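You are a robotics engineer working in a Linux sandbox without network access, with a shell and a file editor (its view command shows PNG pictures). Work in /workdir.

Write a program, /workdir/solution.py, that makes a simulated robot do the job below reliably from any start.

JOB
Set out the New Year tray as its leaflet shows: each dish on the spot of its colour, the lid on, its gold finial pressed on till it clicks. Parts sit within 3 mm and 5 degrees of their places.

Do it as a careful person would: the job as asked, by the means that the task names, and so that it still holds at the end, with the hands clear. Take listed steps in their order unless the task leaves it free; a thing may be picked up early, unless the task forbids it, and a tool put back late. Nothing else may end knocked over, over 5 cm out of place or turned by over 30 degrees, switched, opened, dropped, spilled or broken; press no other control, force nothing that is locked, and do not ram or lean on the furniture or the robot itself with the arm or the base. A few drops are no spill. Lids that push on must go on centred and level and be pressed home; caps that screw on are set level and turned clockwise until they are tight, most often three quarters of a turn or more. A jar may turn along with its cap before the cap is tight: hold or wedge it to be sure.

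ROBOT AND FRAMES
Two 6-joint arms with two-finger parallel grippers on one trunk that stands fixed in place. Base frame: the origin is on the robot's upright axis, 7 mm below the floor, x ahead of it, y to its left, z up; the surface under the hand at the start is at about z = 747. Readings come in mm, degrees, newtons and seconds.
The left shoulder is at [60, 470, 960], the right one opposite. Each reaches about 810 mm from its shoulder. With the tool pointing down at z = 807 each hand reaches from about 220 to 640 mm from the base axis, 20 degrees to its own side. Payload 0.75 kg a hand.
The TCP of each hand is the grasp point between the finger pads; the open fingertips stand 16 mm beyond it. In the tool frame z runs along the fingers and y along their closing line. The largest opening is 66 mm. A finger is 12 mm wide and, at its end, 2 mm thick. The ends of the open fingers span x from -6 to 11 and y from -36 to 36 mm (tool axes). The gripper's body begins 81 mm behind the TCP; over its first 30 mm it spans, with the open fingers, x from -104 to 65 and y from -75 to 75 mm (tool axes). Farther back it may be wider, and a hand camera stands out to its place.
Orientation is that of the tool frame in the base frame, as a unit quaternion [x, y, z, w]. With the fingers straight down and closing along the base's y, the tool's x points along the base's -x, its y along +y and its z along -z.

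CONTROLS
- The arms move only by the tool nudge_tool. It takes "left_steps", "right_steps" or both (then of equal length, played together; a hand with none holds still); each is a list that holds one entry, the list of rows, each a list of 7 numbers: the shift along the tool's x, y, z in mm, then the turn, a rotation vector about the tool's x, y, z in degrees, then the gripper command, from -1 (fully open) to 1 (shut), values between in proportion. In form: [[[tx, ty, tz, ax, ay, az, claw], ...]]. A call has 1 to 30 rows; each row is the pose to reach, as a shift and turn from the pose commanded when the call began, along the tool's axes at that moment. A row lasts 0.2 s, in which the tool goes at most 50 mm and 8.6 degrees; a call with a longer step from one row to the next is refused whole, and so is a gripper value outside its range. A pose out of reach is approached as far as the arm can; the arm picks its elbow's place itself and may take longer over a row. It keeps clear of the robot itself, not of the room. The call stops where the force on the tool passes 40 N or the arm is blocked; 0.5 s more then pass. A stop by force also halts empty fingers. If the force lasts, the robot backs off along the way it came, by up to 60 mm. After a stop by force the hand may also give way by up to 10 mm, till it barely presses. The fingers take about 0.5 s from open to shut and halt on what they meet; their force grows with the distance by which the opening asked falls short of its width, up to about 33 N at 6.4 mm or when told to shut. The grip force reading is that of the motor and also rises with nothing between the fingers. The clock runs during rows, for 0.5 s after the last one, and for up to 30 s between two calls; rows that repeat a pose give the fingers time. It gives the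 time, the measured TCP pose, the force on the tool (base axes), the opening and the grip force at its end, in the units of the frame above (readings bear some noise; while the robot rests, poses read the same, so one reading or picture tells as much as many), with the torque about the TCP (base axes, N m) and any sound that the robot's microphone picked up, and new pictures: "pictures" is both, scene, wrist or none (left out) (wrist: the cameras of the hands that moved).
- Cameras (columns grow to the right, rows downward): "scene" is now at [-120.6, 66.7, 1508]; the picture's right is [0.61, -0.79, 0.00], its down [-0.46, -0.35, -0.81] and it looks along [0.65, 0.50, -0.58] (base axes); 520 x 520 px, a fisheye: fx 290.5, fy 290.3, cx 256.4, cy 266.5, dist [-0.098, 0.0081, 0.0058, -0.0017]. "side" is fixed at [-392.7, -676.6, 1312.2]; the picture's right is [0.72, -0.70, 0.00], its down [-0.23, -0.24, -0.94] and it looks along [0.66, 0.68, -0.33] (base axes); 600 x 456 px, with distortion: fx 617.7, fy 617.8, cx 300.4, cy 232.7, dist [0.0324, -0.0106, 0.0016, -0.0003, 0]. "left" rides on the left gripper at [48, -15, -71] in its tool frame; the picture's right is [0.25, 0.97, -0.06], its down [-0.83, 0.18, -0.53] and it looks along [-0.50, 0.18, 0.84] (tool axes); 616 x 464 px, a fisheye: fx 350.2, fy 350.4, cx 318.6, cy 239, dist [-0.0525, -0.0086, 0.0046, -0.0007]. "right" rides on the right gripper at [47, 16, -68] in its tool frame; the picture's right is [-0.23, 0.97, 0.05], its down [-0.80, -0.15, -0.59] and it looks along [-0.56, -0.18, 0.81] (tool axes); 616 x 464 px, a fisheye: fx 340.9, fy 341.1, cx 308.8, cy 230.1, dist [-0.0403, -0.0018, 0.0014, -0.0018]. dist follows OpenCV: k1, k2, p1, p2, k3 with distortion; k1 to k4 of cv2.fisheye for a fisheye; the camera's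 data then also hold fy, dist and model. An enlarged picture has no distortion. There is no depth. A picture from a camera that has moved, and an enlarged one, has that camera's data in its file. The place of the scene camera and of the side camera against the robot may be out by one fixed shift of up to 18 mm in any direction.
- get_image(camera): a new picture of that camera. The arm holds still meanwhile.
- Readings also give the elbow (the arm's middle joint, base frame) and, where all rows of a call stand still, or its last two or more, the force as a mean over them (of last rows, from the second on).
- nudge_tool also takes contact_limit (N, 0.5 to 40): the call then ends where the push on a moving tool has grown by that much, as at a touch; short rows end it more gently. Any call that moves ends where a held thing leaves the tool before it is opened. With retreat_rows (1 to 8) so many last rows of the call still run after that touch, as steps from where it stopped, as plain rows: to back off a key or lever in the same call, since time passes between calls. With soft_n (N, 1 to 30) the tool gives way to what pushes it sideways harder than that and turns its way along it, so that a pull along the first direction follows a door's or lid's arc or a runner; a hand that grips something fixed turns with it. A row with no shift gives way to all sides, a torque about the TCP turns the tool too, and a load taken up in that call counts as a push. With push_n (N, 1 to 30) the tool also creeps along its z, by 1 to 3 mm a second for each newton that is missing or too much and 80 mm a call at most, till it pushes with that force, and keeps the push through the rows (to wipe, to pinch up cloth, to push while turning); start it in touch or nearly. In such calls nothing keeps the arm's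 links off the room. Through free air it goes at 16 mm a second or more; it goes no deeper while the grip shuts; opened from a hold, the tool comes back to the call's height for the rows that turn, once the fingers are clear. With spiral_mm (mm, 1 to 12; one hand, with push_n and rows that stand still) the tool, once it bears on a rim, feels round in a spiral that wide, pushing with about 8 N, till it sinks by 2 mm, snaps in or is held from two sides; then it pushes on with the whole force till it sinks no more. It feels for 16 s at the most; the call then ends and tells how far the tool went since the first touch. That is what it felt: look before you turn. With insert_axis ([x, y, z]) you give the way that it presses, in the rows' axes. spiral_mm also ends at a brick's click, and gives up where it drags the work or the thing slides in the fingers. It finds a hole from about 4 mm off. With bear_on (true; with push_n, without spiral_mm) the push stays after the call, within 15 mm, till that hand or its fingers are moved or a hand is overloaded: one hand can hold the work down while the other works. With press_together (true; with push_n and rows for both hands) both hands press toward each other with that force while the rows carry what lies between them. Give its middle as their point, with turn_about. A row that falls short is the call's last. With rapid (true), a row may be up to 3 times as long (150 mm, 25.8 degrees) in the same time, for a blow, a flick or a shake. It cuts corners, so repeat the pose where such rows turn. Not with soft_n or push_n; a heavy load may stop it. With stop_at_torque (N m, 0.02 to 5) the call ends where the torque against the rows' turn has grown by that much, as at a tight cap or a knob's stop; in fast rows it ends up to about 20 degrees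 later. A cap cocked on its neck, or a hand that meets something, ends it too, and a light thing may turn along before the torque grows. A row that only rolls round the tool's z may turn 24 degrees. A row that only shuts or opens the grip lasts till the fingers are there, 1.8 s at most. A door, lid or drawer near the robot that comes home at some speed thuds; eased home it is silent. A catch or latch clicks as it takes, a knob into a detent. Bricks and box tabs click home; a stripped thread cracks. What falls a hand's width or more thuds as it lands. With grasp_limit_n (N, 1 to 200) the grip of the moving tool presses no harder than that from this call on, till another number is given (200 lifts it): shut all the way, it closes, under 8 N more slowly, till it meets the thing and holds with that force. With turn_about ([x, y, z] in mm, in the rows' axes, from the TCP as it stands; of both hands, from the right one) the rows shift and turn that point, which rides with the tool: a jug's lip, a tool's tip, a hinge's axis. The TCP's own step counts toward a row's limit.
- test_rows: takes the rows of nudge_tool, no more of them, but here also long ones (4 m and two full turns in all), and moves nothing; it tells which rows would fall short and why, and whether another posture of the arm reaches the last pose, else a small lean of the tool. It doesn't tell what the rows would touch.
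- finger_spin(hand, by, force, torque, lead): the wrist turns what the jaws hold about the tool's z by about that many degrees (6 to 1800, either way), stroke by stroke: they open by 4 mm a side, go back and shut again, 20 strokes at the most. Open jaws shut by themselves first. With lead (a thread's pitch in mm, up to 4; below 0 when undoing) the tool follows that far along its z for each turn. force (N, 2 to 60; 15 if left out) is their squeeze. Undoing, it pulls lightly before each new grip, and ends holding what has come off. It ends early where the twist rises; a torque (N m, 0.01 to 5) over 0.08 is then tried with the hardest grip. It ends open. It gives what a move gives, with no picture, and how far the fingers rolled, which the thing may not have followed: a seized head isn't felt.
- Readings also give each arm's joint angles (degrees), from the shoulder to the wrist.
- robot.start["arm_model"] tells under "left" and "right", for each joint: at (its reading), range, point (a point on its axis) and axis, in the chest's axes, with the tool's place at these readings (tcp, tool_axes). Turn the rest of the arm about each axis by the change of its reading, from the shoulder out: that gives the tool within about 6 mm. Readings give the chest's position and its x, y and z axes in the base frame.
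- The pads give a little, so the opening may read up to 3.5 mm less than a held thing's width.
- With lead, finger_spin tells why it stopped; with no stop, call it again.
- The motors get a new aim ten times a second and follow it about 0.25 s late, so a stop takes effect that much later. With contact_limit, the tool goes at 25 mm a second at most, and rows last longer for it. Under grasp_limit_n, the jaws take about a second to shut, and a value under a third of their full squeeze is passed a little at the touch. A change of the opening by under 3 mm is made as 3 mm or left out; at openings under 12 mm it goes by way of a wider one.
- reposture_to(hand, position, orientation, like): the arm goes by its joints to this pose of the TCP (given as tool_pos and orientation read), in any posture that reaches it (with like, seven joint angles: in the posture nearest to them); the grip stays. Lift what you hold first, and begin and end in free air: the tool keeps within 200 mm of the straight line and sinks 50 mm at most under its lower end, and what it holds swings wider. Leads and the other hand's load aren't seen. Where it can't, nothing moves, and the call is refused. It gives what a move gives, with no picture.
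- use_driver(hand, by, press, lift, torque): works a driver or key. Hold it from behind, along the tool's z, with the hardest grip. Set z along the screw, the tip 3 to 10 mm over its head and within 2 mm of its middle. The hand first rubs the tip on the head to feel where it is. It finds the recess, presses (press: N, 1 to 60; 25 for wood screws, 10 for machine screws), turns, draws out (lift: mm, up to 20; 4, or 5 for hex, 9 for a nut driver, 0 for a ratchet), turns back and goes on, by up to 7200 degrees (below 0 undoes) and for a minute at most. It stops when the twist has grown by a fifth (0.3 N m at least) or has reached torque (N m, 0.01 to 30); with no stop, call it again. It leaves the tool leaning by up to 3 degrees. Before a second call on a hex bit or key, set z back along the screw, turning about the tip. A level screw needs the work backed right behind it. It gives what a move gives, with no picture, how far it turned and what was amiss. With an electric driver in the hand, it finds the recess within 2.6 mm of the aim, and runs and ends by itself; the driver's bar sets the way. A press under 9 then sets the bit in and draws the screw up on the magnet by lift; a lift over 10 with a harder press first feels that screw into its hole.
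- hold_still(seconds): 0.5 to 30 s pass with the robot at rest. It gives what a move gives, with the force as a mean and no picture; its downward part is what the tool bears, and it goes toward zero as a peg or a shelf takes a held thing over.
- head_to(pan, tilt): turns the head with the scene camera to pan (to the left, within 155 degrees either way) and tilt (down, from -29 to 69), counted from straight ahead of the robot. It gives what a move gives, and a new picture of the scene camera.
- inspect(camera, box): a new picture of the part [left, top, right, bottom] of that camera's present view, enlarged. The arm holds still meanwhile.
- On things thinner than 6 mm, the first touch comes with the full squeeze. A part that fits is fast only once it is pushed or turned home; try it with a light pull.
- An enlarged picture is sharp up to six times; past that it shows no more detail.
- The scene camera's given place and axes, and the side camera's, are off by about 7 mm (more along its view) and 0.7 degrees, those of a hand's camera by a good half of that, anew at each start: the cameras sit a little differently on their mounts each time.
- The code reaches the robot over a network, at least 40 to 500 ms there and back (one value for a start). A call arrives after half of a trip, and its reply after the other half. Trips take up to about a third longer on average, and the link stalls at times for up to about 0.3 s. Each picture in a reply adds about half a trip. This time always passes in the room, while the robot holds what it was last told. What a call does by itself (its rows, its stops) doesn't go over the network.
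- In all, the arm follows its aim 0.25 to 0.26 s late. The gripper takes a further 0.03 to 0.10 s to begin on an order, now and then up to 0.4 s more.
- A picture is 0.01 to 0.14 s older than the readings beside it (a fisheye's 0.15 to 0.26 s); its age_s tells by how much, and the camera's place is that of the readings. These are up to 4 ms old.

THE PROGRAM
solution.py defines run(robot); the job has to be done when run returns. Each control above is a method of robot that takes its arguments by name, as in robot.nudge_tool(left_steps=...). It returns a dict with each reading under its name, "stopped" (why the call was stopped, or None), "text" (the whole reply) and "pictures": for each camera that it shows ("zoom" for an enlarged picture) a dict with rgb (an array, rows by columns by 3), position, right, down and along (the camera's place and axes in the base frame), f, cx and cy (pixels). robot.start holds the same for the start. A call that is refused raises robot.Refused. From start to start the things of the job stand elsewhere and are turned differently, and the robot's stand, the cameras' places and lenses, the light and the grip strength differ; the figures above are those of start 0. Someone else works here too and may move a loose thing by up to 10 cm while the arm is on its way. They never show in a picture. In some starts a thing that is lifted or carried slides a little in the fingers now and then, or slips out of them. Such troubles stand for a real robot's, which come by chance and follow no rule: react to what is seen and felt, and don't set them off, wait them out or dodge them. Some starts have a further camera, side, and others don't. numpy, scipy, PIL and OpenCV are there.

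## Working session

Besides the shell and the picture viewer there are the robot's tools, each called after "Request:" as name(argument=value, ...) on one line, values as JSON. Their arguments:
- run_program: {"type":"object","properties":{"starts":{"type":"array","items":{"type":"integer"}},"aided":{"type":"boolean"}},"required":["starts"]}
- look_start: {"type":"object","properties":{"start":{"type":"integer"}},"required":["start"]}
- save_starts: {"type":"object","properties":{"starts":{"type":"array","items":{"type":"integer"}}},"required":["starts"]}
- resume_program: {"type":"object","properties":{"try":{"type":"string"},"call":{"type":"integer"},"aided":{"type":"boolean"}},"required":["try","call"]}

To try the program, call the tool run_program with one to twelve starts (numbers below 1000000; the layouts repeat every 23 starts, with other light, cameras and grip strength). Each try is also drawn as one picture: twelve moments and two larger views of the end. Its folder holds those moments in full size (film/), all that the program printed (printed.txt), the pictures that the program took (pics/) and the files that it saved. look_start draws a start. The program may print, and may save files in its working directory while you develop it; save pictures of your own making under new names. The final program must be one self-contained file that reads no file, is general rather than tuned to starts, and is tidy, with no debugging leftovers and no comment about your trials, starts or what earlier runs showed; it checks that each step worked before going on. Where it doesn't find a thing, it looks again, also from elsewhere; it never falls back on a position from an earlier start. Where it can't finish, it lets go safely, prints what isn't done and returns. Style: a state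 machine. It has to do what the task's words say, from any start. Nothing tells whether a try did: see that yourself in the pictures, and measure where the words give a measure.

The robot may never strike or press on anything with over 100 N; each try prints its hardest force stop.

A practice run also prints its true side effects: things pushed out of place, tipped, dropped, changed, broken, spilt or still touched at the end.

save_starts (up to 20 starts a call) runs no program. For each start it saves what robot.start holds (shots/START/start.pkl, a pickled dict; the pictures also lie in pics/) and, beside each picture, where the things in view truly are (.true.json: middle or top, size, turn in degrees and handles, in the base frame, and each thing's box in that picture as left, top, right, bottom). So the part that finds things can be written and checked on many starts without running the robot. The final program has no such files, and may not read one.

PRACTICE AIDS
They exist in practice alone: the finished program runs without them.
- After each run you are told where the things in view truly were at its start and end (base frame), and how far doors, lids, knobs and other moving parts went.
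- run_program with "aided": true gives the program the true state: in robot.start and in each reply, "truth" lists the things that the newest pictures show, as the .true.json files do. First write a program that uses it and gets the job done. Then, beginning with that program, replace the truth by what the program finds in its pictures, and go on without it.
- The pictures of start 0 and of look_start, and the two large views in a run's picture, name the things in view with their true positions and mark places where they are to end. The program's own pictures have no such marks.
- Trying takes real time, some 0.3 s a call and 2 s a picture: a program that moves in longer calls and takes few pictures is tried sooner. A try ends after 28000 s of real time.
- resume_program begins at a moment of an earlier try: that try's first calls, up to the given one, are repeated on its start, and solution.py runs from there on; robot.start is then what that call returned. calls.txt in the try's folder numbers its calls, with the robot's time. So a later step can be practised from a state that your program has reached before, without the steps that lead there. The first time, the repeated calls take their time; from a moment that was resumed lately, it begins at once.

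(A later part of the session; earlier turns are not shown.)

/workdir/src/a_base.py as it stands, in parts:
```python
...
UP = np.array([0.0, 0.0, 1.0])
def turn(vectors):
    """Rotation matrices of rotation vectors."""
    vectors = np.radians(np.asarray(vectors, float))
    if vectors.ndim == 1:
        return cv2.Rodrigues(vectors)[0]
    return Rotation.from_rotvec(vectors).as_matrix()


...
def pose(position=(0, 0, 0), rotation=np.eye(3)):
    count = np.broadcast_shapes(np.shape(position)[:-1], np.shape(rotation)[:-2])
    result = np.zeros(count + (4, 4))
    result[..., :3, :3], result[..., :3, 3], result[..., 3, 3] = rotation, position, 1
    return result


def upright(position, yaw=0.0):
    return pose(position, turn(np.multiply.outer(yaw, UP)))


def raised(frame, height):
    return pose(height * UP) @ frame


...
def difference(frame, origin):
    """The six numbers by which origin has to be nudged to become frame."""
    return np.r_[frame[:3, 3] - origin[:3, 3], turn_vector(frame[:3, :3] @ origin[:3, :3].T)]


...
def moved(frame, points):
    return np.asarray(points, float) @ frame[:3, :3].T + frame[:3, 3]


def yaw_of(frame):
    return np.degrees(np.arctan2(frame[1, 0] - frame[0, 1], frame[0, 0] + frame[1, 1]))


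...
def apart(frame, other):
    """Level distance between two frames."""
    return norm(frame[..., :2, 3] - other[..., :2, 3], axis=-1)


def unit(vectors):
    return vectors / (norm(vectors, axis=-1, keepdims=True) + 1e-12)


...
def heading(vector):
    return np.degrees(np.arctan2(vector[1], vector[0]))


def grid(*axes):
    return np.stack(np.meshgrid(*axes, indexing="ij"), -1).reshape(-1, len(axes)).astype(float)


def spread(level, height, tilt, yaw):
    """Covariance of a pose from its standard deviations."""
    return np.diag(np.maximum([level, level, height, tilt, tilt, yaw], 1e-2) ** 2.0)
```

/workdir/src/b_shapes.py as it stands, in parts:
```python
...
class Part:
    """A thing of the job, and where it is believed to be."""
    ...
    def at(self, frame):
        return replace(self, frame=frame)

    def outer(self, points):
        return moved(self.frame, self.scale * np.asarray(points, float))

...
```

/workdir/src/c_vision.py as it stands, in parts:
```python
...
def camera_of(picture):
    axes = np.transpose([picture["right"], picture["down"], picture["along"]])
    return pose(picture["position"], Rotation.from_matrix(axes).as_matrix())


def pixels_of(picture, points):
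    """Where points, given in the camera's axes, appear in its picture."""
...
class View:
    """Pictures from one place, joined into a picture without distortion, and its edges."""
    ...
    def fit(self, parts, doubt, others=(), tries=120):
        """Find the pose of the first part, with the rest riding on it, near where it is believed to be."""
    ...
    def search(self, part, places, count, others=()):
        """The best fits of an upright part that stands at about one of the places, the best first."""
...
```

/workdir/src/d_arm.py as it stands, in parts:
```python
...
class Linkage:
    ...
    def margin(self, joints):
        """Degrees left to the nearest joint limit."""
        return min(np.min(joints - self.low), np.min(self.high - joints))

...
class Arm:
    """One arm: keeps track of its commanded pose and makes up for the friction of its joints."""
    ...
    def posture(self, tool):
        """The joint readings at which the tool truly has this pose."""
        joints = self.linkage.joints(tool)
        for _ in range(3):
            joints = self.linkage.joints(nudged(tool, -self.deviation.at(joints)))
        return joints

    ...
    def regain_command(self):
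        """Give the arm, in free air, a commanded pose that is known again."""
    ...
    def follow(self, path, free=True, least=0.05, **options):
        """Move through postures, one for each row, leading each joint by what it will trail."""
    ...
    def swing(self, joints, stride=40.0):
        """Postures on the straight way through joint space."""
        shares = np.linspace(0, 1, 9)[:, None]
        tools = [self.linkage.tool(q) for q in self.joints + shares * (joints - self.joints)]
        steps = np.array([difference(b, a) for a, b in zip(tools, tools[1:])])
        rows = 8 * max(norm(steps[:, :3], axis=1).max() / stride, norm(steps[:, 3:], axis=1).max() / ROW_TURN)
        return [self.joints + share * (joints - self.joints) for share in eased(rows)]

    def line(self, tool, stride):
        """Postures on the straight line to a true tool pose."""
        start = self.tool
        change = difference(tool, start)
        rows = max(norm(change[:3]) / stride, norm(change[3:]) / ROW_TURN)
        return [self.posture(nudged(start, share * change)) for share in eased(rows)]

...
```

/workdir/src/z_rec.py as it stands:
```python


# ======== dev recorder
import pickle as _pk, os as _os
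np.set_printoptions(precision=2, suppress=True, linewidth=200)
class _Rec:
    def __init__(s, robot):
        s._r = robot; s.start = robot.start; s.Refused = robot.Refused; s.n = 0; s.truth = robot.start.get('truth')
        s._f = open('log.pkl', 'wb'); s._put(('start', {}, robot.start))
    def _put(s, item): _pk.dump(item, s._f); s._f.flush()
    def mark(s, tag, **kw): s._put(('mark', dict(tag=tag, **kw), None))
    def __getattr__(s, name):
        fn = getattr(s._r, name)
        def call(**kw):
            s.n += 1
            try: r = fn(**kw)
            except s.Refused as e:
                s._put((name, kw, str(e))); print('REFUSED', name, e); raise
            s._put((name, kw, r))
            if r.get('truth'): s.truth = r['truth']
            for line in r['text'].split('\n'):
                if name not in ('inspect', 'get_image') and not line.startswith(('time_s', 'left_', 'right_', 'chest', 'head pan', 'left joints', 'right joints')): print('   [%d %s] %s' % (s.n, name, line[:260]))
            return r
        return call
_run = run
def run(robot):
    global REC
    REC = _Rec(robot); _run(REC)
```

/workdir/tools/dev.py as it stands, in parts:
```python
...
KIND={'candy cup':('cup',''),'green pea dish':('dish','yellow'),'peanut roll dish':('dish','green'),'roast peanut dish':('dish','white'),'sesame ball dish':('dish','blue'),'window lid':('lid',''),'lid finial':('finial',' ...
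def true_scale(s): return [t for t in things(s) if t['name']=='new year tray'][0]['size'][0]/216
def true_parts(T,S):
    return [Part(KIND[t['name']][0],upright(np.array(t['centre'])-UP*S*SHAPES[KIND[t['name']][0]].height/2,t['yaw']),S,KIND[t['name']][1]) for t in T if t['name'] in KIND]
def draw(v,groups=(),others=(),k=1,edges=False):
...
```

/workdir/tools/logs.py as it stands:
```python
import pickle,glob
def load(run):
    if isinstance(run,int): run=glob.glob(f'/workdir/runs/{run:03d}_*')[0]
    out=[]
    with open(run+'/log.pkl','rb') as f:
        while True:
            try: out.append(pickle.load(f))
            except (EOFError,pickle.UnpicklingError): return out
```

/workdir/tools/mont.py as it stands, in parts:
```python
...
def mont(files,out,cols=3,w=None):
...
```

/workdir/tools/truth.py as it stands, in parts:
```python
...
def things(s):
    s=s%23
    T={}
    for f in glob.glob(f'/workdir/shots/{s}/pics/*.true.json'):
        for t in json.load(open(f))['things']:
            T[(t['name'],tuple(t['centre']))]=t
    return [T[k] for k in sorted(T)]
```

View /tmp/m1.png

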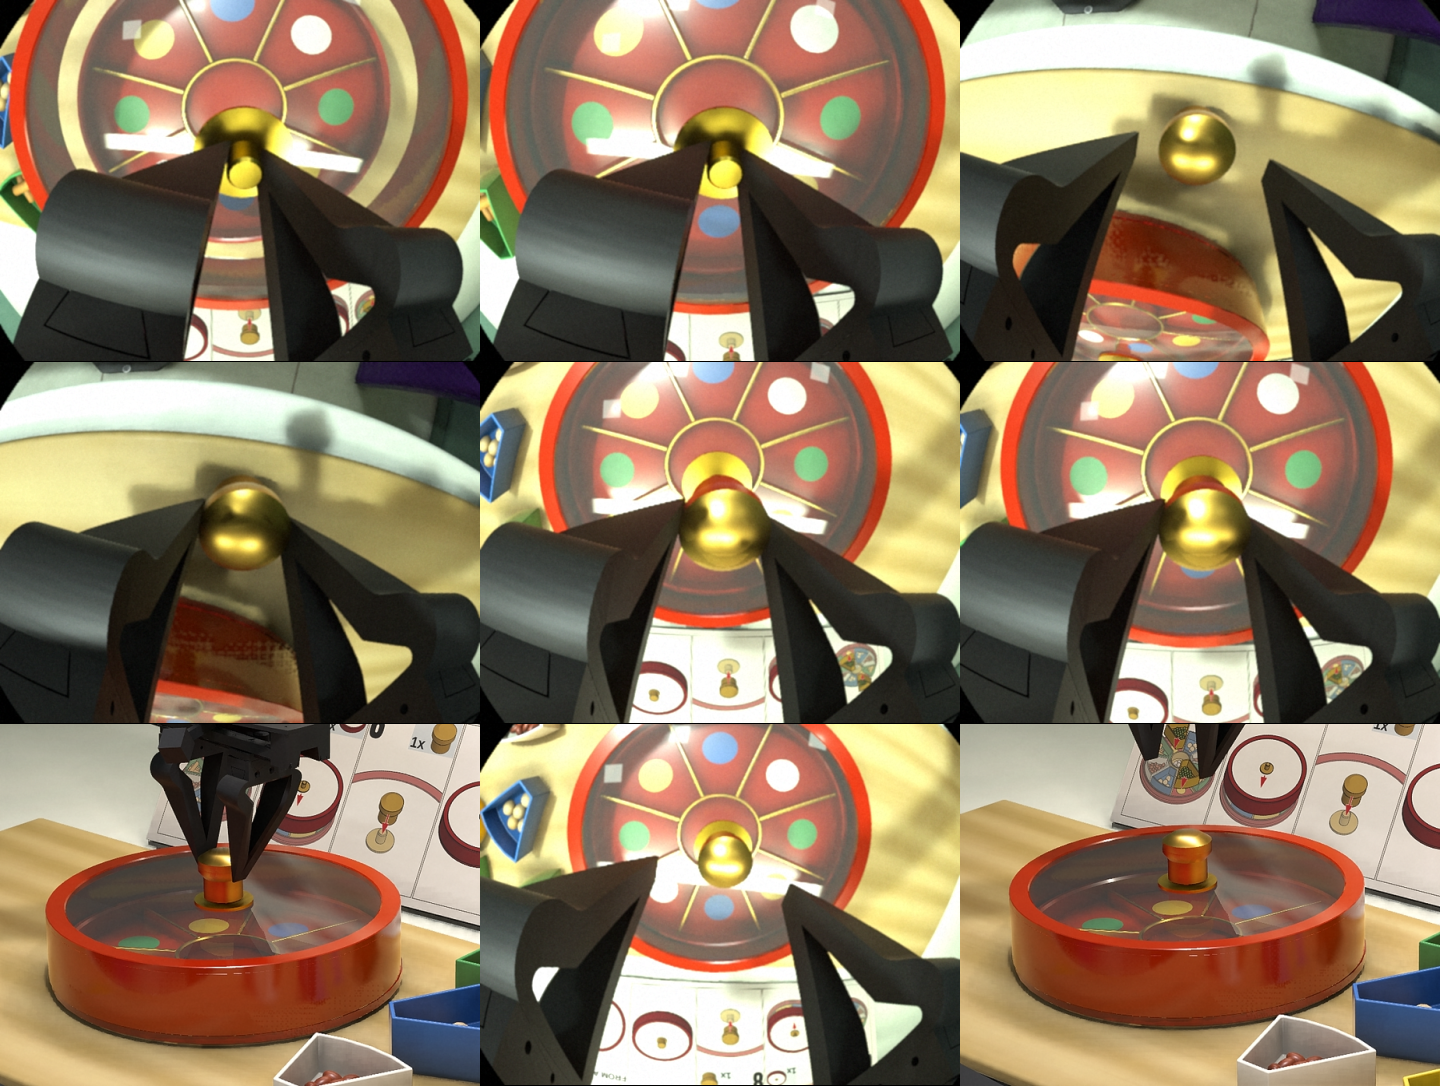

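```bash
cd /workdir && cat > /tmp/t2.py <<'E'
exec(open('/workdir/tools/dev.py').read())
for s in range(23):
    z=[t for t in things(s) if t['name']=='new year tray'][0]['foot_top_z'][0]
    for t in things(s):
        if t['name'] in KIND and (t['tilt']>0 or abs(t['foot_top_z'][0]-z)>1): print(s,z,t['name'],t['centre'],t['tilt'],t['foot_top_z'])
E
python3 /tmp/t2.py
cat > exp/collect2.py <<'E'
DOWN=np.diag([-1.,1,-1])
def tile(robot,sc,low,high,tag):
    u=pixels_of(sc,moved(inv(camera_of(sc)),grid(*zip(low,high))));robot.mark(tag)
    robot.inspect(camera='scene',box=[*map(int,u.min(0)),*map(int,u.max(0))])
def run(robot):
    L,R=Arm(robot,'left'),Arm(robot,'right')
    for a in(L,R):
        a.regain_command(); a.park=np.array([0,0,70,0,110.,0]); a.follow(a.swing(a.park))
    r=robot.head_to(pan=10,tilt=50);sc=r['pictures']['scene'];th=r['truth']
    for x0,x1,ys in((200,520,(-300,70,440,810)),(480,800,(-300,70,440,810))):
        for y0,y1 in zip(ys,ys[1:]): tile(robot,sc,(x0,y0-15,765),(x1,y1+15,765),'tile')
    g=lambda n:np.array([t for t in th if t['name']==n][0]['centre'])
    c=g('new year tray');z=c[2]=c[2]-11
    tile(robot,sc,c+[180,-300,0],c+[380,300,270],'leaflet')
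    d=c-L.linkage.shoulder;d[2]=0;far=norm(d);d=unit(d);az=heading(d);e=np.cross(UP,d)
    def look(a,T,tag):
        q=a.posture(T)
        if a.linkage.margin(q)<3: return
        a.follow(a.swing(q));robot.mark(tag,reading=a.reading,joints=a.joints,gap=a.gap);robot.get_image(camera=a.side)
    for back,side,h,yaw in((max(90,far-470),0,220,0),(max(10,far-560),0,100,0),(70,70,150,-60),(70,-70,150,60)):
        look(L,pose(c-back*d+side*e+h*UP,turn(UP*(az+yaw))@DOWN),'tray')
    L.opening=44
    for n,h in(('window lid',105),('lid finial',95)): look(L,pose([*g(n)[:2],z+h],DOWN),n)
    L.follow(L.line(raised(L.tool,50),30))
    ds=[t for t in th if 'dish' in t['name'] or 'cup' in t['name']]
    for a in(L,R):
        a.opening=20
        for k,t in enumerate(sorted(ds,key=lambda t:abs(norm(np.array(t['centre'])[:2]-a.linkage.shoulder[:2])-480)-60*('cup' in t['name']))[:3]):
            look(a,pose([*t['centre'][:2],z+(130,85,85)[k]],turn(UP*(k-1)*70)@DOWN),'dish')
        a.follow(a.line(raised(a.tool,50),30));a.follow(a.swing(a.park))
E
cat src/a_base.py src/b_shapes.py src/c_vision.py src/d_arm.py exp/collect2.py src/z_rec.py > solution.py
```

```text
8 744.0 roast peanut dish [692.0, -195.0, 758.0] 16 [729.0, 786.0]
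17 759.0 peanut roll dish [331.0, -157.0, 774.0] 20 [745.0, 804.0]
```

Request:
run_program(starts=[100,109,118,113,102,107,110,104], aided=true)

```text
start 100: the program ran to its end; ended at 54 s after 37 calls; force stops 0; side effects: none; picture: runs/012_start100/film.png
truly, at the start (base frame, mm): new year tray middle [525.0, 200.0, 755.0], turned -78.0 degrees; candy cup middle [502.0, -84.0, 761.0], turned 65.0 degrees; peanut roll dish middle [617.0, -108.0, 761.0], turned -154.0 degrees; roast peanut dish middle [488.0, 15.0, 761.0], turned -133.0 degrees; sesame ball dish middle [424.0, -181.0, 761.0], turned -109.0 degrees; green pea dish middle [515.0, -173.0, 761.0], turned -64.0 degrees; peanut roll dish middle [410.0, -67.0, 761.0], turned -134.0 degrees; roast peanut dish middle [692.0, -194.0, 758.0], turned -153.0 degrees; sesame ball dish middle [617.0, 1.0, 761.0], turned -141.0 degrees; green pea dish middle [372.0, 169.0, 761.0], turned -133.0 degrees; window lid middle [555.0, 494.0, 773.0], turned 162.0 degrees; lid finial middle [387.0, 400.0, 759.0], turned -69.0 degrees; new year tray board middle [523.0, 171.0, 738.0], turned -93.0 degrees
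truly, at the end (base frame, mm): new year tray middle [525.0, 200.0, 755.0], turned -78.0 degrees; candy cup middle [502.0, -84.0, 761.0], turned 65.0 degrees; peanut roll dish middle [617.0, -108.0, 761.0], turned -154.0 degrees; roast peanut dish middle [488.0, 15.0, 761.0], turned -133.0 degrees; sesame ball dish middle [424.0, -181.0, 761.0], turned -109.0 degrees; green pea dish middle [515.0, -173.0, 761.0], turned -64.0 degrees; peanut roll dish middle [410.0, -67.0, 761.0], turned -134.0 degrees; roast peanut dish middle [692.0, -194.0, 758.0], turned -153.0 degrees; sesame ball dish middle [617.0, 1.0, 761.0], turned -141.0 degrees; green pea dish middle [372.0, 169.0, 761.0], turned -133.0 degrees; window lid middle [555.0, 494.0, 773.0], turned 162.0 degrees; lid finial middle [387.0, 400.0, 759.0], turned -69.0 degrees

start 109: the program ran to its end; ended at 79 s after 39 calls; force stops 0; side effects: none; picture: runs/012_start109/film.png
truly, at the start (base frame, mm): new year tray middle [497.0, 234.0, 770.0], turned -93.0 degrees; candy cup middle [463.0, -6.0, 776.0], turned 64.0 degrees; peanut roll dish middle [587.0, -100.0, 776.0], turned 134.0 degrees; roast peanut dish middle [372.0, 59.0, 776.0], turned 72.0 degrees; sesame ball dish middle [341.0, -27.0, 776.0], turned 8.0 degrees; green pea dish middle [589.0, 86.0, 776.0], turned 158.0 degrees; peanut roll dish middle [331.0, -157.0, 774.0], turned -100.0 degrees; roast peanut dish middle [458.0, 87.0, 776.0], turned -41.0 degrees; sesame ball dish middle [562.0, -2.0, 776.0], turned -6.0 degrees; green pea dish middle [461.0, -107.0, 776.0], turned -103.0 degrees; window lid middle [470.0, 530.0, 788.0], turned 44.0 degrees; lid finial middle [314.0, 216.0, 774.0],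 turned 141.0 degrees; new year tray board middle [473.0, 233.0, 753.0], turned -89.0 degrees
truly, at the end (base frame, mm): new year tray middle [497.0, 234.0, 770.0], turned -93.0 degrees; candy cup middle [463.0, -6.0, 776.0], turned 64.0 degrees; peanut roll dish middle [587.0, -100.0, 776.0], turned 134.0 degrees; roast peanut dish middle [372.0, 59.0, 776.0], turned 72.0 degrees; sesame ball dish middle [341.0, -27.0, 776.0], turned 8.0 degrees; green pea dish middle [589.0, 86.0, 776.0], turned 158.0 degrees; peanut roll dish middle [331.0, -157.0, 774.0], turned -100.0 degrees; roast peanut dish middle [458.0, 87.0, 776.0], turned -41.0 degrees; sesame ball dish middle [562.0, -2.0, 776.0], turned -6.0 degrees; green pea dish middle [461.0, -107.0, 776.0], turned -103.0 degrees; window lid middle [470.0, 530.0, 788.0], turned 44.0 degrees; lid finial middle [314.0, 216.0, 774.0], turned 141.0 degrees

start 118: the program ran to its end; ended at 64 s after 37 calls; force stops 0; side effects: none; picture: runs/012_start118/film.png
truly, at the start (base frame, mm): new year tray middle [447.0, 363.0, 756.0], turned -84.0 degrees; candy cup middle [423.0, 116.0, 762.0], turned 12.0 degrees; peanut roll dish middle [546.0, 171.0, 762.0], turned 150.0 degrees; roast peanut dish middle [296.0, -21.0, 762.0], turned -79.0 degrees; sesame ball dish middle [541.0, 81.0, 762.0], turned 111.0 degrees; green pea dish middle [559.0, -19.0, 762.0], turned 15.0 degrees; peanut roll dish middle [260.0, 336.0, 762.0], turned -16.0 degrees; roast peanut dish middle [311.0, 99.0, 762.0], turned 69.0 degrees; sesame ball dish middle [280.0, 231.0, 762.0], turned -23.0 degrees; green pea dish middle [453.0, 3.0, 762.0], turned 76.0 degrees; window lid middle [365.0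, 686.0, 773.0], turned -61.0 degrees; lid finial middle [244.0, 445.0, 759.0], turned -94.0 degrees; new year tray board middle [418.0, 334.0, 739.0], turned -85.0 degrees
truly, at the end (base frame, mm): new year tray middle [447.0, 363.0, 756.0], turned -84.0 degrees; candy cup middle [423.0, 116.0, 762.0], turned 12.0 degrees; peanut roll dish middle [546.0, 171.0, 762.0], turned 150.0 degrees; roast peanut dish middle [296.0, -21.0, 762.0], turned -79.0 degrees; sesame ball dish middle [541.0, 81.0, 762.0], turned 111.0 degrees; green pea dish middle [559.0, -19.0, 762.0], turned 15.0 degrees; peanut roll dish middle [260.0, 336.0, 762.0], turned -16.0 degrees; roast peanut dish middle [311.0, 99.0, 762.0], turned 69.0 degrees; sesame ball dish middle [280.0, 231.0, 762.0], turned -23.0 degrees; green pea dish middle [453.0, 3.0, 762.0], turned 76.0 degrees; window lid middle [365.0, 686.0, 773.0], turned -61.0 degrees; lid finial middle [244.0, 445.0, 759.0], turned -94.0 degrees

start 113: the program ran to its end; ended at 70 s after 41 calls; force stops 0; side effects: none; picture: runs/012_start113/film.png
truly, at the start (base frame, mm): new year tray middle [466.0, 171.0, 761.0], turned -79.0 degrees; candy cup middle [441.0, -69.0, 767.0], turned 173.0 degrees; peanut roll dish middle [513.0, -69.0, 767.0], turned 63.0 degrees; roast peanut dish middle [291.0, -139.0, 767.0], turned -116.0 degrees; sesame ball dish middle [431.0, -162.0, 767.0], turned 108.0 degrees; green pea dish middle [312.0, -64.0, 767.0], turned -82.0 degrees; peanut roll dish middle [532.0, 18.0, 767.0], turned 179.0 degrees; roast peanut dish middle [443.0, 15.0, 767.0], turned -121.0 degrees; sesame ball dish middle [317.0, 23.0, 767.0], turned -93.0 degrees; green pea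 dish middle [563.0, -164.0, 767.0], turned 170.0 degrees; window lid middle [466.0, 518.0, 778.0], turned 93.0 degrees; lid finial middle [606.0, 408.0, 765.0], turned 109.0 degrees; new year tray board middle [455.0, 179.0, 745.0], turned -96.0 degrees
truly, at the end (base frame, mm): new year tray middle [466.0, 171.0, 761.0], turned -79.0 degrees; candy cup middle [441.0, -69.0, 767.0], turned 173.0 degrees; peanut roll dish middle [513.0, -69.0, 767.0], turned 63.0 degrees; roast peanut dish middle [291.0, -139.0, 767.0], turned -116.0 degrees; sesame ball dish middle [431.0, -162.0, 767.0], turned 108.0 degrees; green pea dish middle [312.0, -64.0, 767.0], turned -82.0 degrees; peanut roll dish middle [532.0, 18.0, 767.0], turned 179.0 degrees; roast peanut dish middle [443.0, 15.0, 767.0], turned -121.0 degrees; sesame ball dish middle [317.0, 23.0, 767.0], turned -93.0 degrees; green pea dish middle [563.0, -164.0, 767.0], turned 170.0 degrees; window lid middle [466.0, 518.0, 778.0], turned 93.0 degrees; lid finial middle [606.0, 408.0, 765.0], turned 109.0 degrees

start 102: the program ran to its end; ended at 68 s after 39 calls; force stops 0; side effects: none; picture: runs/012_start102/film.png
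truly, at the start (base frame, mm): new year tray middle [562.0, 196.0, 767.0], turned -83.0 degrees; candy cup middle [571.0, -67.0, 773.0], turned 151.0 degrees; peanut roll dish middle [375.0, 157.0, 773.0], turned -161.0 degrees; roast peanut dish middle [508.0, -149.0, 773.0], turned 109.0 degrees; sesame ball dish middle [409.0, 20.0, 773.0], turned 115.0 degrees; green pea dish middle [413.0, -93.0, 773.0], turned -68.0 degrees; peanut roll dish middle [377.0, -167.0, 773.0], turned -47.0 degrees; roast peanut dish middle [677.0, -199.0, 773.0], turned -114.0 degrees; sesame ball dish middle [621.0, 13.0, 773.0], turned -24.0 degrees; green pea dish middle [526.0, 12.0, 773.0], turned 173.0 degrees; window lid middle [580.0, 450.0, 785.0], turned 25.0 degrees; lid finial middle [427.0, 409.0, 771.0], turned -163.0 degrees; new year tray board middle [531.0, 175.0, 750.0], turned -92.0 degrees
truly, at the end (base frame, mm): new year tray middle [562.0, 196.0, 767.0], turned -83.0 degrees; candy cup middle [571.0, -67.0, 773.0], turned 151.0 degrees; peanut roll dish middle [375.0, 157.0, 773.0], turned -161.0 degrees; roast peanut dish middle [508.0, -149.0, 773.0], turned 109.0 degrees; sesame ball dish middle [409.0, 20.0, 773.0], turned 115.0 degrees; green pea dish middle [413.0, -93.0, 773.0], turned -68.0 degrees; peanut roll dish middle [377.0, -167.0, 773.0], turned -47.0 degrees; roast peanut dish middle [677.0, -199.0, 773.0], turned -114.0 degrees; sesame ball dish middle [621.0, 13.0, 773.0], turned -24.0 degrees; green pea dish middle [526.0, 12.0, 773.0], turned 173.0 degrees; window lid middle [580.0, 450.0, 785.0], turned 25.0 degrees; lid finial middle [427.0, 409.0, 771.0], turned -163.0 degrees

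start 107: the program ran to its end; ended at 65 s after 39 calls; force stops 0; side effects: none; picture: runs/012_start107/film.png
truly, at the start (base frame, mm): new year tray middle [475.0, 324.0, 766.0], turned -83.0 degrees; candy cup middle [462.0, -16.0, 772.0], turned -160.0 degrees; peanut roll dish middle [555.0, 148.0, 772.0], turned 73.0 degrees; roast peanut dish middle [305.0, 267.0, 772.0], turned 98.0 degrees; sesame ball dish middle [590.0, 42.0, 772.0], turned -78.0 degrees; green pea dish middle [333.0, -61.0, 772.0], turned 162.0 degrees; peanut roll dish middle [371.0, 40.0, 772.0], turned 145.0 degrees; roast peanut dish middle [446.0, 120.0, 772.0], turned -48.0 degrees; sesame ball dish middle [626.0, -60.0, 772.0], turned -143.0 degrees; green pea dish middle [315.0, 137.0, 772.0], turned 20.0 degrees; window lid middle [460.0, 641.0, 783.0], turned -116.0 degrees; lid finial middle [342.0, 360.0, 769.0], turned 77.0 degrees; new year tray board middle [467.0, 296.0, 748.0], turned -90.0 degrees
truly, at the end (base frame, mm): new year tray middle [475.0, 324.0, 766.0], turned -83.0 degrees; candy cup middle [462.0, -16.0, 772.0], turned -160.0 degrees; peanut roll dish middle [555.0, 148.0, 772.0], turned 73.0 degrees; roast peanut dish middle [305.0, 267.0, 772.0], turned 98.0 degrees; sesame ball dish middle [590.0, 42.0, 772.0], turned -78.0 degrees; green pea dish middle [333.0, -61.0, 772.0], turned 162.0 degrees; peanut roll dish middle [371.0, 40.0, 772.0], turned 145.0 degrees; roast peanut dish middle [446.0, 120.0, 772.0], turned -48.0 degrees; sesame ball dish middle [626.0, -60.0, 772.0], turned -143.0 degrees; green pea dish middle [315.0, 137.0, 772.0], turned 20.0 degrees; window lid middle [460.0, 641.0, 783.0],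 turned -116.0 degrees; lid finial middle [342.0, 360.0, 769.0], turned 77.0 degrees

start 110: the program ran to its end; ended at 69 s after 39 calls; force stops 0; side effects: none; picture: runs/012_start110/film.png
truly, at the start (base frame, mm): new year tray middle [472.0, 230.0, 756.0], turned -79.0 degrees; candy cup middle [439.0, -7.0, 763.0], turned 98.0 degrees; peanut roll dish middle [555.0, 67.0, 763.0], turned -177.0 degrees; roast peanut dish middle [330.0, -9.0, 763.0], turned -157.0 degrees; sesame ball dish middle [573.0, -35.0, 763.0], turned 142.0 degrees; green pea dish middle [334.0, 76.0, 763.0], turned 78.0 degrees; peanut roll dish middle [457.0, -122.0, 763.0], turned -28.0 degrees; roast peanut dish middle [447.0, 63.0, 763.0], turned 160.0 degrees; sesame ball dish middle [571.0, -122.0, 763.0], turned 115.0 degrees; green pea dish middle [344.0, -126.0, 763.0], turned -121.0 degrees; window lid middle [468.0, 534.0, 775.0], turned 144.0 degrees; lid finial middle [461.0, 381.0, 760.0], turned -44.0 degrees; new year tray board middle [442.0, 219.0, 738.0], turned -88.0 degrees; new year tray leaflet middle [746.0, 229.0, 865.0], turned -96.0 degrees
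truly, at the end (base frame, mm): new year tray middle [472.0, 230.0, 756.0], turned -79.0 degrees; candy cup middle [439.0, -7.0, 763.0], turned 98.0 degrees; peanut roll dish middle [555.0, 67.0, 763.0], turned -177.0 degrees; roast peanut dish middle [330.0, -9.0, 763.0], turned -157.0 degrees; sesame ball dish middle [573.0, -35.0, 763.0], turned 142.0 degrees; green pea dish middle [334.0, 76.0, 763.0], turned 78.0 degrees; peanut roll dish middle [457.0, -122.0, 763.0], turned -28.0 degrees; roast peanut dish middle [447.0, 63.0, 763.0], turned 160.0 degrees; sesame ball dish middle [571.0, -122.0, 763.0], turned 115.0 degrees; green pea dish middle [344.0, -126.0, 763.0], turned -121.0 degrees; window lid middle [468.0, 534.0, 775.0], turned 144.0 degrees; lid finial middle [461.0, 381.0, 760.0], turned -44.0 degrees

start 104: the program ran to its end; ended at 69 s after 39 calls; force stops 0; side effects: none; picture: runs/012_start104/film.png
truly, at the start (base frame, mm): new year tray middle [477.0, 296.0, 755.0], turned -94.0 degrees; candy cup middle [442.0, 51.0, 761.0], turned -97.0 degrees; peanut roll dish middle [340.0, -53.0, 761.0], turned -81.0 degrees; roast peanut dish middle [479.0, 113.0, 761.0], turned 0.0 degrees; sesame ball dish middle [354.0, 45.0, 761.0], turned 47.0 degrees; green pea dish middle [570.0, 16.0, 761.0], turned -85.0 degrees; peanut roll dish middle [453.0, -57.0, 761.0], turned -121.0 degrees; roast peanut dish middle [578.0, 108.0, 761.0], turned 13.0 degrees; sesame ball dish middle [354.0, 155.0, 761.0], turned 141.0 degrees; green pea dish middle [537.0, -95.0, 761.0], turned 86.0 degrees; window lid middle [533.0, 654.0, 774.0], turned -143.0 degrees; lid finial middle [319.0, 252.0, 759.0], turned 38.0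 degrees; new year tray board middle [468.0, 280.0, 737.0], turned -93.0 degrees
truly, at the end (base frame, mm): new year tray middle [477.0, 296.0, 755.0], turned -94.0 degrees; candy cup middle [442.0, 51.0, 761.0], turned -97.0 degrees; peanut roll dish middle [340.0, -53.0, 761.0], turned -81.0 degrees; roast peanut dish middle [479.0, 113.0, 761.0], turned 0.0 degrees; sesame ball dish middle [354.0, 45.0, 761.0], turned 47.0 degrees; green pea dish middle [570.0, 16.0, 761.0], turned -85.0 degrees; peanut roll dish middle [453.0, -57.0, 761.0], turned -121.0 degrees; roast peanut dish middle [578.0, 108.0, 761.0], turned 13.0 degrees; sesame ball dish middle [354.0, 155.0, 761.0], turned 141.0 degrees; green pea dish middle [537.0, -95.0, 761.0], turned 86.0 degrees; window lid middle [533.0, 654.0, 774.0], turned -143.0 degrees; lid finial middle [319.0, 252.0, 759.0], turned 38.0 degrees
```

```bash
cd /workdir
cat > /tmp/t3.py <<'E'
exec(open('/workdir/tools/dev.py').read())
def tagged(L,tag): return [(L[i][1],list(L[i+1][2]['pictures'].values())[0]) for i in range(len(L)) if L[i][0]=='mark' and L[i][1]['tag']==tag]
def joined(P):
    lo=np.min([[-p['cx']/p['f'],-p['cy']/p['f']] for p in P],0);hi=np.max([[(520-p['cx'])/p['f'],(520-p['cy'])/p['f']] for p in P],0)
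    return View(P,camera_of(P[0]),1100.,lo,hi)
ims=[]
for run in sorted(glob.glob('runs/012_*')):
    s=int(run.split('start')[1]);L=load(run);t=time.time();P=[p for _,p in tagged(L,'tile')];v=joined(P);v.edges;print(s,v.size,[int(p['f']) for p in P],round(time.time()-t,1))
    fits=[]
    for S in(.93,1,1.07):
        p=Part('tray',np.eye(4),S)
        for F in v.search(p,grid(np.arange(330,680,6),np.arange(0,520,6),[755]),1):
            ray=np.r_[unit(F[:3,3]-v.camera[:3,3]),0,0,0];fits.append((v.fit([p.at(F)],spread(3,3,1,3)+np.outer(ray,ray)*30**2),S))
    f,S=max(fits,key=lambda x:x[0].match);print(' tray',[round(x[0].match,2) for x in fits],round(time.time()-t,1))
    TS=true_scale(s);TP=true_parts(things(s),TS);tr=[p for p in TP if p.kind=='tray'][0]
    rel=inv(f.frame)@v.camera;rel[:3,3]*=TS/S;k=round((yaw_of(f.frame)-yaw_of(tr.frame))/45);c0=v.camera;v.camera=tr.frame@upright([0,0,0],45*k)@rel;print(' cam',difference(v.camera,c0))
    G=[[tr]]
    for kind,n,st in(('dish',14,5),('cup',3,5),('lid',2,5),('finial',5,4)):
        p=Part(kind,np.eye(4),TS);t=time.time();C=v.search(p,grid(np.arange(200,800,st),np.arange(-300,810,st),[tr.frame[2,3]]),n);t1=time.time()-t;o=[]
        for F in C:
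            f=v.fit([p.at(F)],spread(2,.5,.3,3),tries=30);q=min([q for q in TP if q.kind==kind],key=lambda q:apart(q.frame,f.frame));d=apart(q.frame,f.frame);o.append('%.2f/%.0f'%(f.match,d))
            if d<12:G.append([p.at(f.frame)])
        print('  ',kind,*o,'%.1f %.1f'%(t1,time.time()-t))
    ims.append(draw(v,G))
    if len(ims)==4:break
cv2.imwrite('/tmp/m1.png',ims[0])
E
python3 /tmp/t3.py
```

```text
100 [1577  953] [942, 922, 855, 1141, 1152, 1038] 1.0
 tray [np.float64(0.85), np.float64(0.85), np.float64(0.85)] 1.4
 cam [ 4.8   8.23  4.44 -0.46  0.04 -0.52]
   dish 0.82/2 0.83/1 0.88/3 0.83/3 0.73/2 0.67/79 0.57/99 0.71/2 0.57/183 0.49/193 0.52/163 0.51/95 0.76/2 0.50/149 1.0 1.1
   cup 0.72/2 0.52/281 0.42/502 0.1 0.1
   lid 0.91/3 0.42/303 0.1 0.1
   finial 0.85/3 0.59/223 0.51/487 0.50/514 0.50/181 0.1 0.1
102 [1584  958] [940, 924, 845, 1143, 1150, 1033] 0.9
 tray [np.float64(0.83), np.float64(0.83), np.float64(0.83)] 1.3
 cam [-6.91  6.44  4.41 -0.32  0.67  0.14]
   dish 0.91/1 0.80/1 0.69/1 0.70/111 0.84/1 0.90/0 0.73/1 0.73/2 0.55/130 0.52/144 0.49/185 0.60/0 0.53/225 0.53/138 0.9 1.0
   cup 0.72/1 0.53/260 0.46/480 0.1 0.1
   lid 0.91/0 0.46/262 0.1 0.1
   finial 0.86/1 0.60/421 0.47/482 0.48/232 0.47/570 0.1 0.1
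104 [1574  957] [944, 925, 859, 1135, 1149, 1028] 0.9
 tray [np.float64(0.86), np.float64(0.86), np.float64(0.86)] 1.2
 cam [ 4.3  -1.83 11.7   0.08  0.2   0.75]
   dish 0.82/3 0.85/3 0.80/2 0.81/3 0.81/1 0.73/1 0.52/217 0.67/109 0.79/1 0.53/130 0.55/176 0.74/2 0.54/224 0.59/146 0.9 1.0
   cup 0.73/2 0.47/238 0.43/319 0.1 0.1
   lid 0.89/2 0.44/374 0.1 0.1
   finial 0.85/1 0.57/488 0.52/310 0.52/216 0.48/254 0.1 0.1
107 [1575  955] [943, 920, 858, 1141, 1145, 1035] 0.8
 tray [np.float64(0.86), np.float64(0.86), np.float64(0.86)] 1.2
 cam [-3.28 -6.68 15.33 -0.52 -0.23  0.44]
   dish 0.91/3 0.84/2 0.85/2 0.85/2 0.73/2 0.70/3 0.56/211 0.66/0 0.53/140 0.72/2 0.58/100 0.51/183 0.60/114 0.54/180 1.0 1.1
   cup 0.75/3 0.52/332 0.44/529 0.1 0.1
   lid 0.91/3 0.39/331 0.1 0.1
   finial 0.78/1 0.62/431 0.57/207 0.54/229 0.53/134 0.1 0.2
```

View /tmp/m1.png

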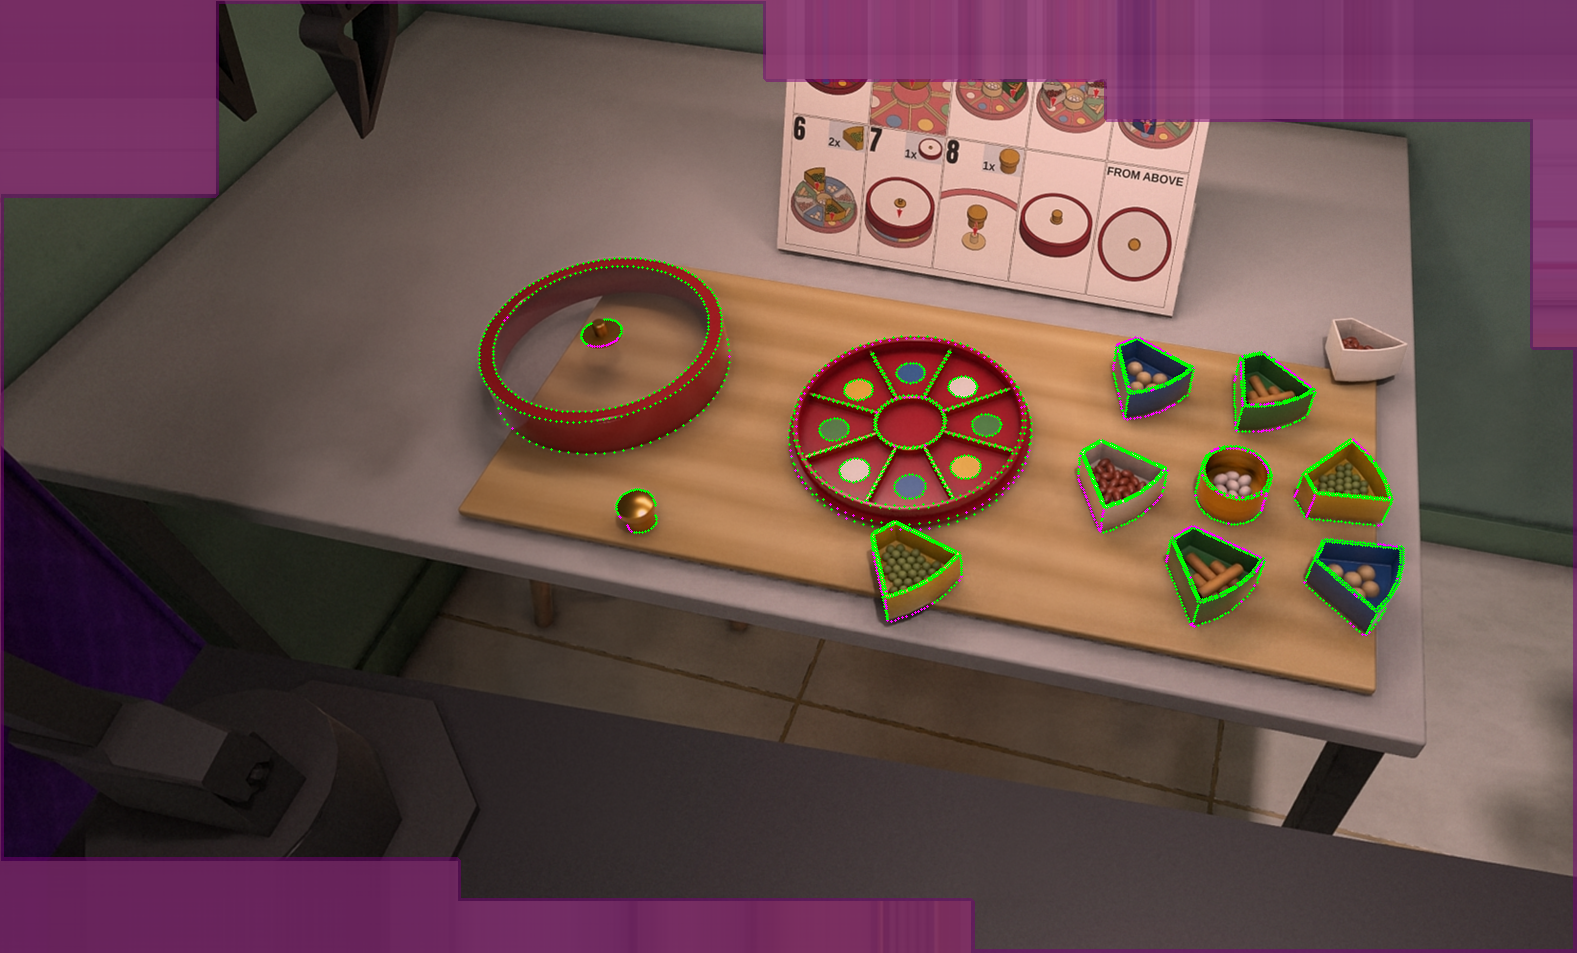

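```bash
cd /workdir && cat >> tools/dev.py <<'E'
def tagged(L,tag): return [(L[i][1],list(L[i+1][2]['pictures'].values())[0]) for i in range(len(L)) if L[i][0]=='mark' and L[i][1]['tag']==tag]
E
cat > /tmp/t4.py <<'E'
exec(open('/workdir/tools/dev.py').read())
mont([tagged(load(run),'leaflet')[0][1]['rgb'][60:420,:,::-1] for run in sorted(glob.glob('runs/012_*'))],'/tmp/m1.png',3)
E
python3 /tmp/t4.py
```

```text
(no output)
```

View /tmp/m1.png

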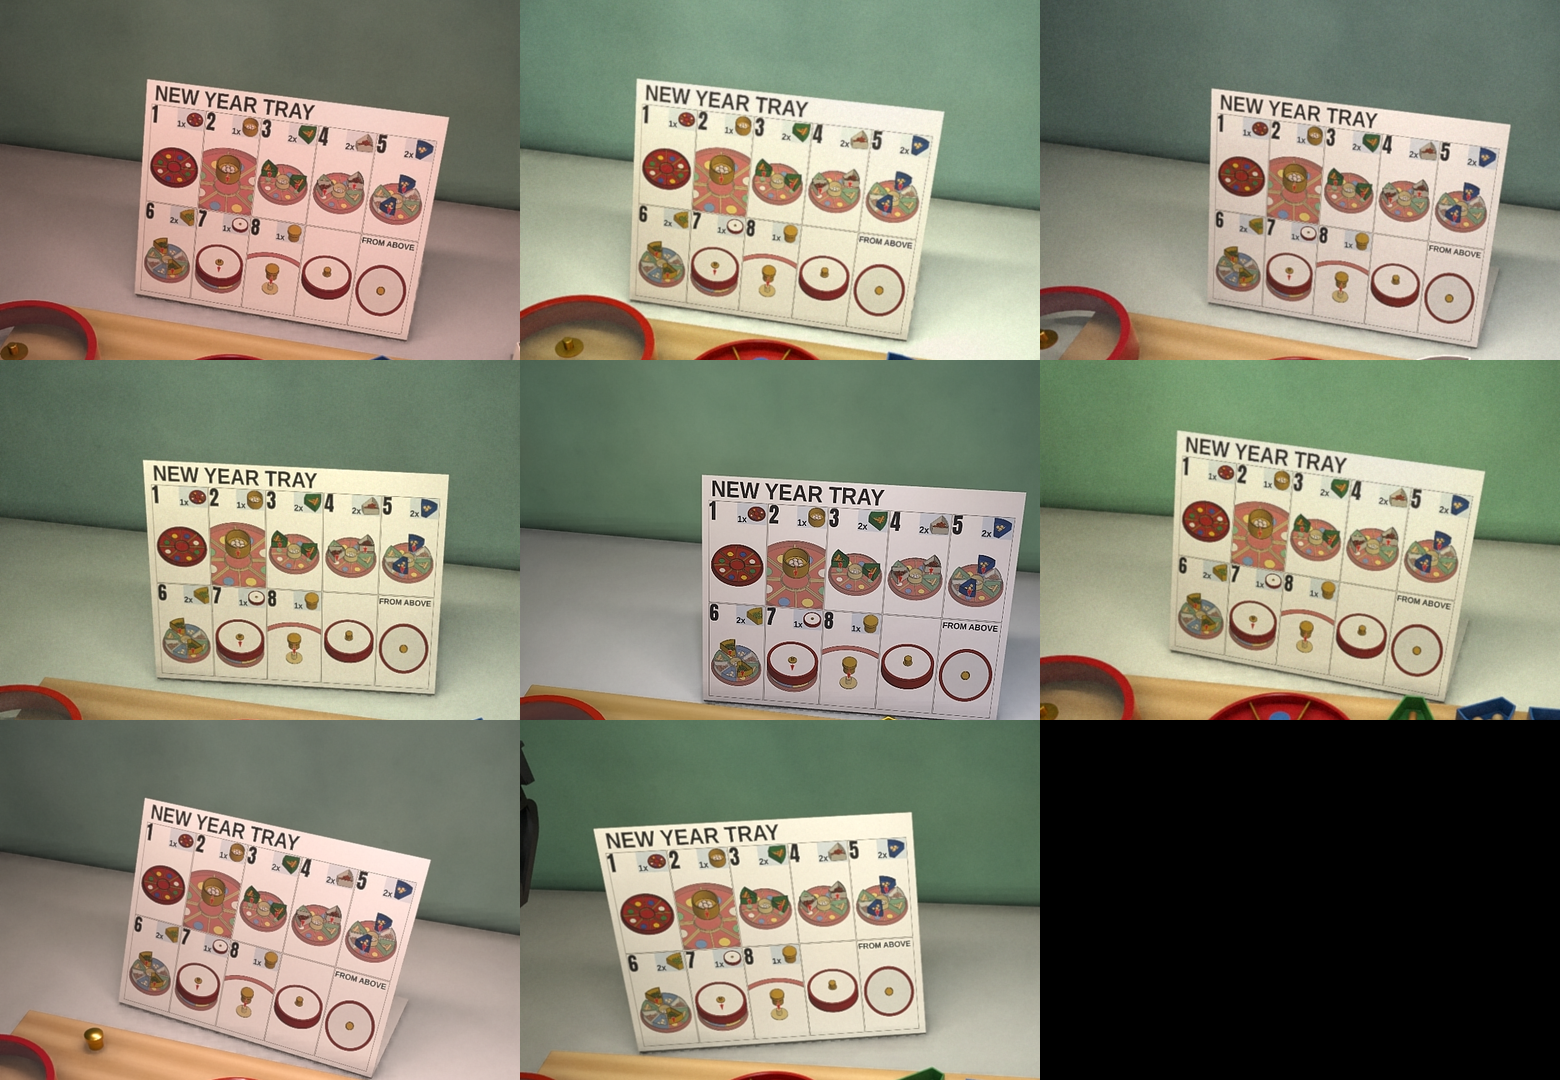

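```bash
cd /workdir && cat > /tmp/t4.py <<'E'
exec(open('/workdir/tools/dev.py').read())
from scipy.optimize import least_squares
ims=[]
for s,uv in((110,[(138,131),(444,171),(405,401),(130,351)]),(107,[(143,160),(448,175),(435,394),(157,377)]),(100,[(148,139),(449,177),(409,399),(134,353)])):
    p=tagged(load(f'runs/012_start{s}'),'leaflet')[0][1];C=camera_of(p);z=[t for t in things(s) if t['name']=='new year tray'][0]['foot_top_z'][0]-10
    def Q(x): return moved(upright([x[0],x[1],z],x[2])@pose([0,0,0],turn([0,x[3],0])),[[0,210,x[4]],[0,-210,x[4]],[0,-210,0],[0,210,0]])
    r=least_squares(lambda x:(pixels_of(p,moved(inv(C),Q(x)))-uv).ravel(),[650,200,0,35,320]);print(r.x,abs(r.fun).max())
    H=cv2.getPerspectiveTransform(np.float32(uv),np.float32([(0,0),(840,0),(840,640),(0,640)]));ims.append(cv2.warpPerspective(p['rgb'][...,::-1],H,(840,640),flags=cv2.INTER_CUBIC))
im=np.mean(ims,0);g=im.mean(2)
from scipy.signal import find_peaks
print('cols',find_peaks(-np.percentile(g[80:610],85,axis=0),prominence=6)[0]/2-210,'rows',320-find_peaks(-np.percentile(g[:,30:810],85,axis=1),prominence=6)[0]/2)
cv2.imwrite('/tmp/m1.png',im)
E
python3 /tmp/t4.py
```

```text
[685.09 242.62  -4.92  27.4  310.84] 4.394429674729054
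[680.45 312.08   4.75  31.65 295.67] 2.3381056015933837
[740.46 190.95  -4.33  29.85 300.62] 2.2010069681169284
cols [-202.  -161.5 -160.5 -122.5 -113.5  -42.   -32.     0.5   38.5   53.    97.   119.5  164.5  199.5] rows [287.5 202.  190.  147.    7. ][ WARN:0@0.606] global loadsave.cpp:1063 imwrite_ Unsupported depth image for selected encoder is fallbacked to CV_8U.
```

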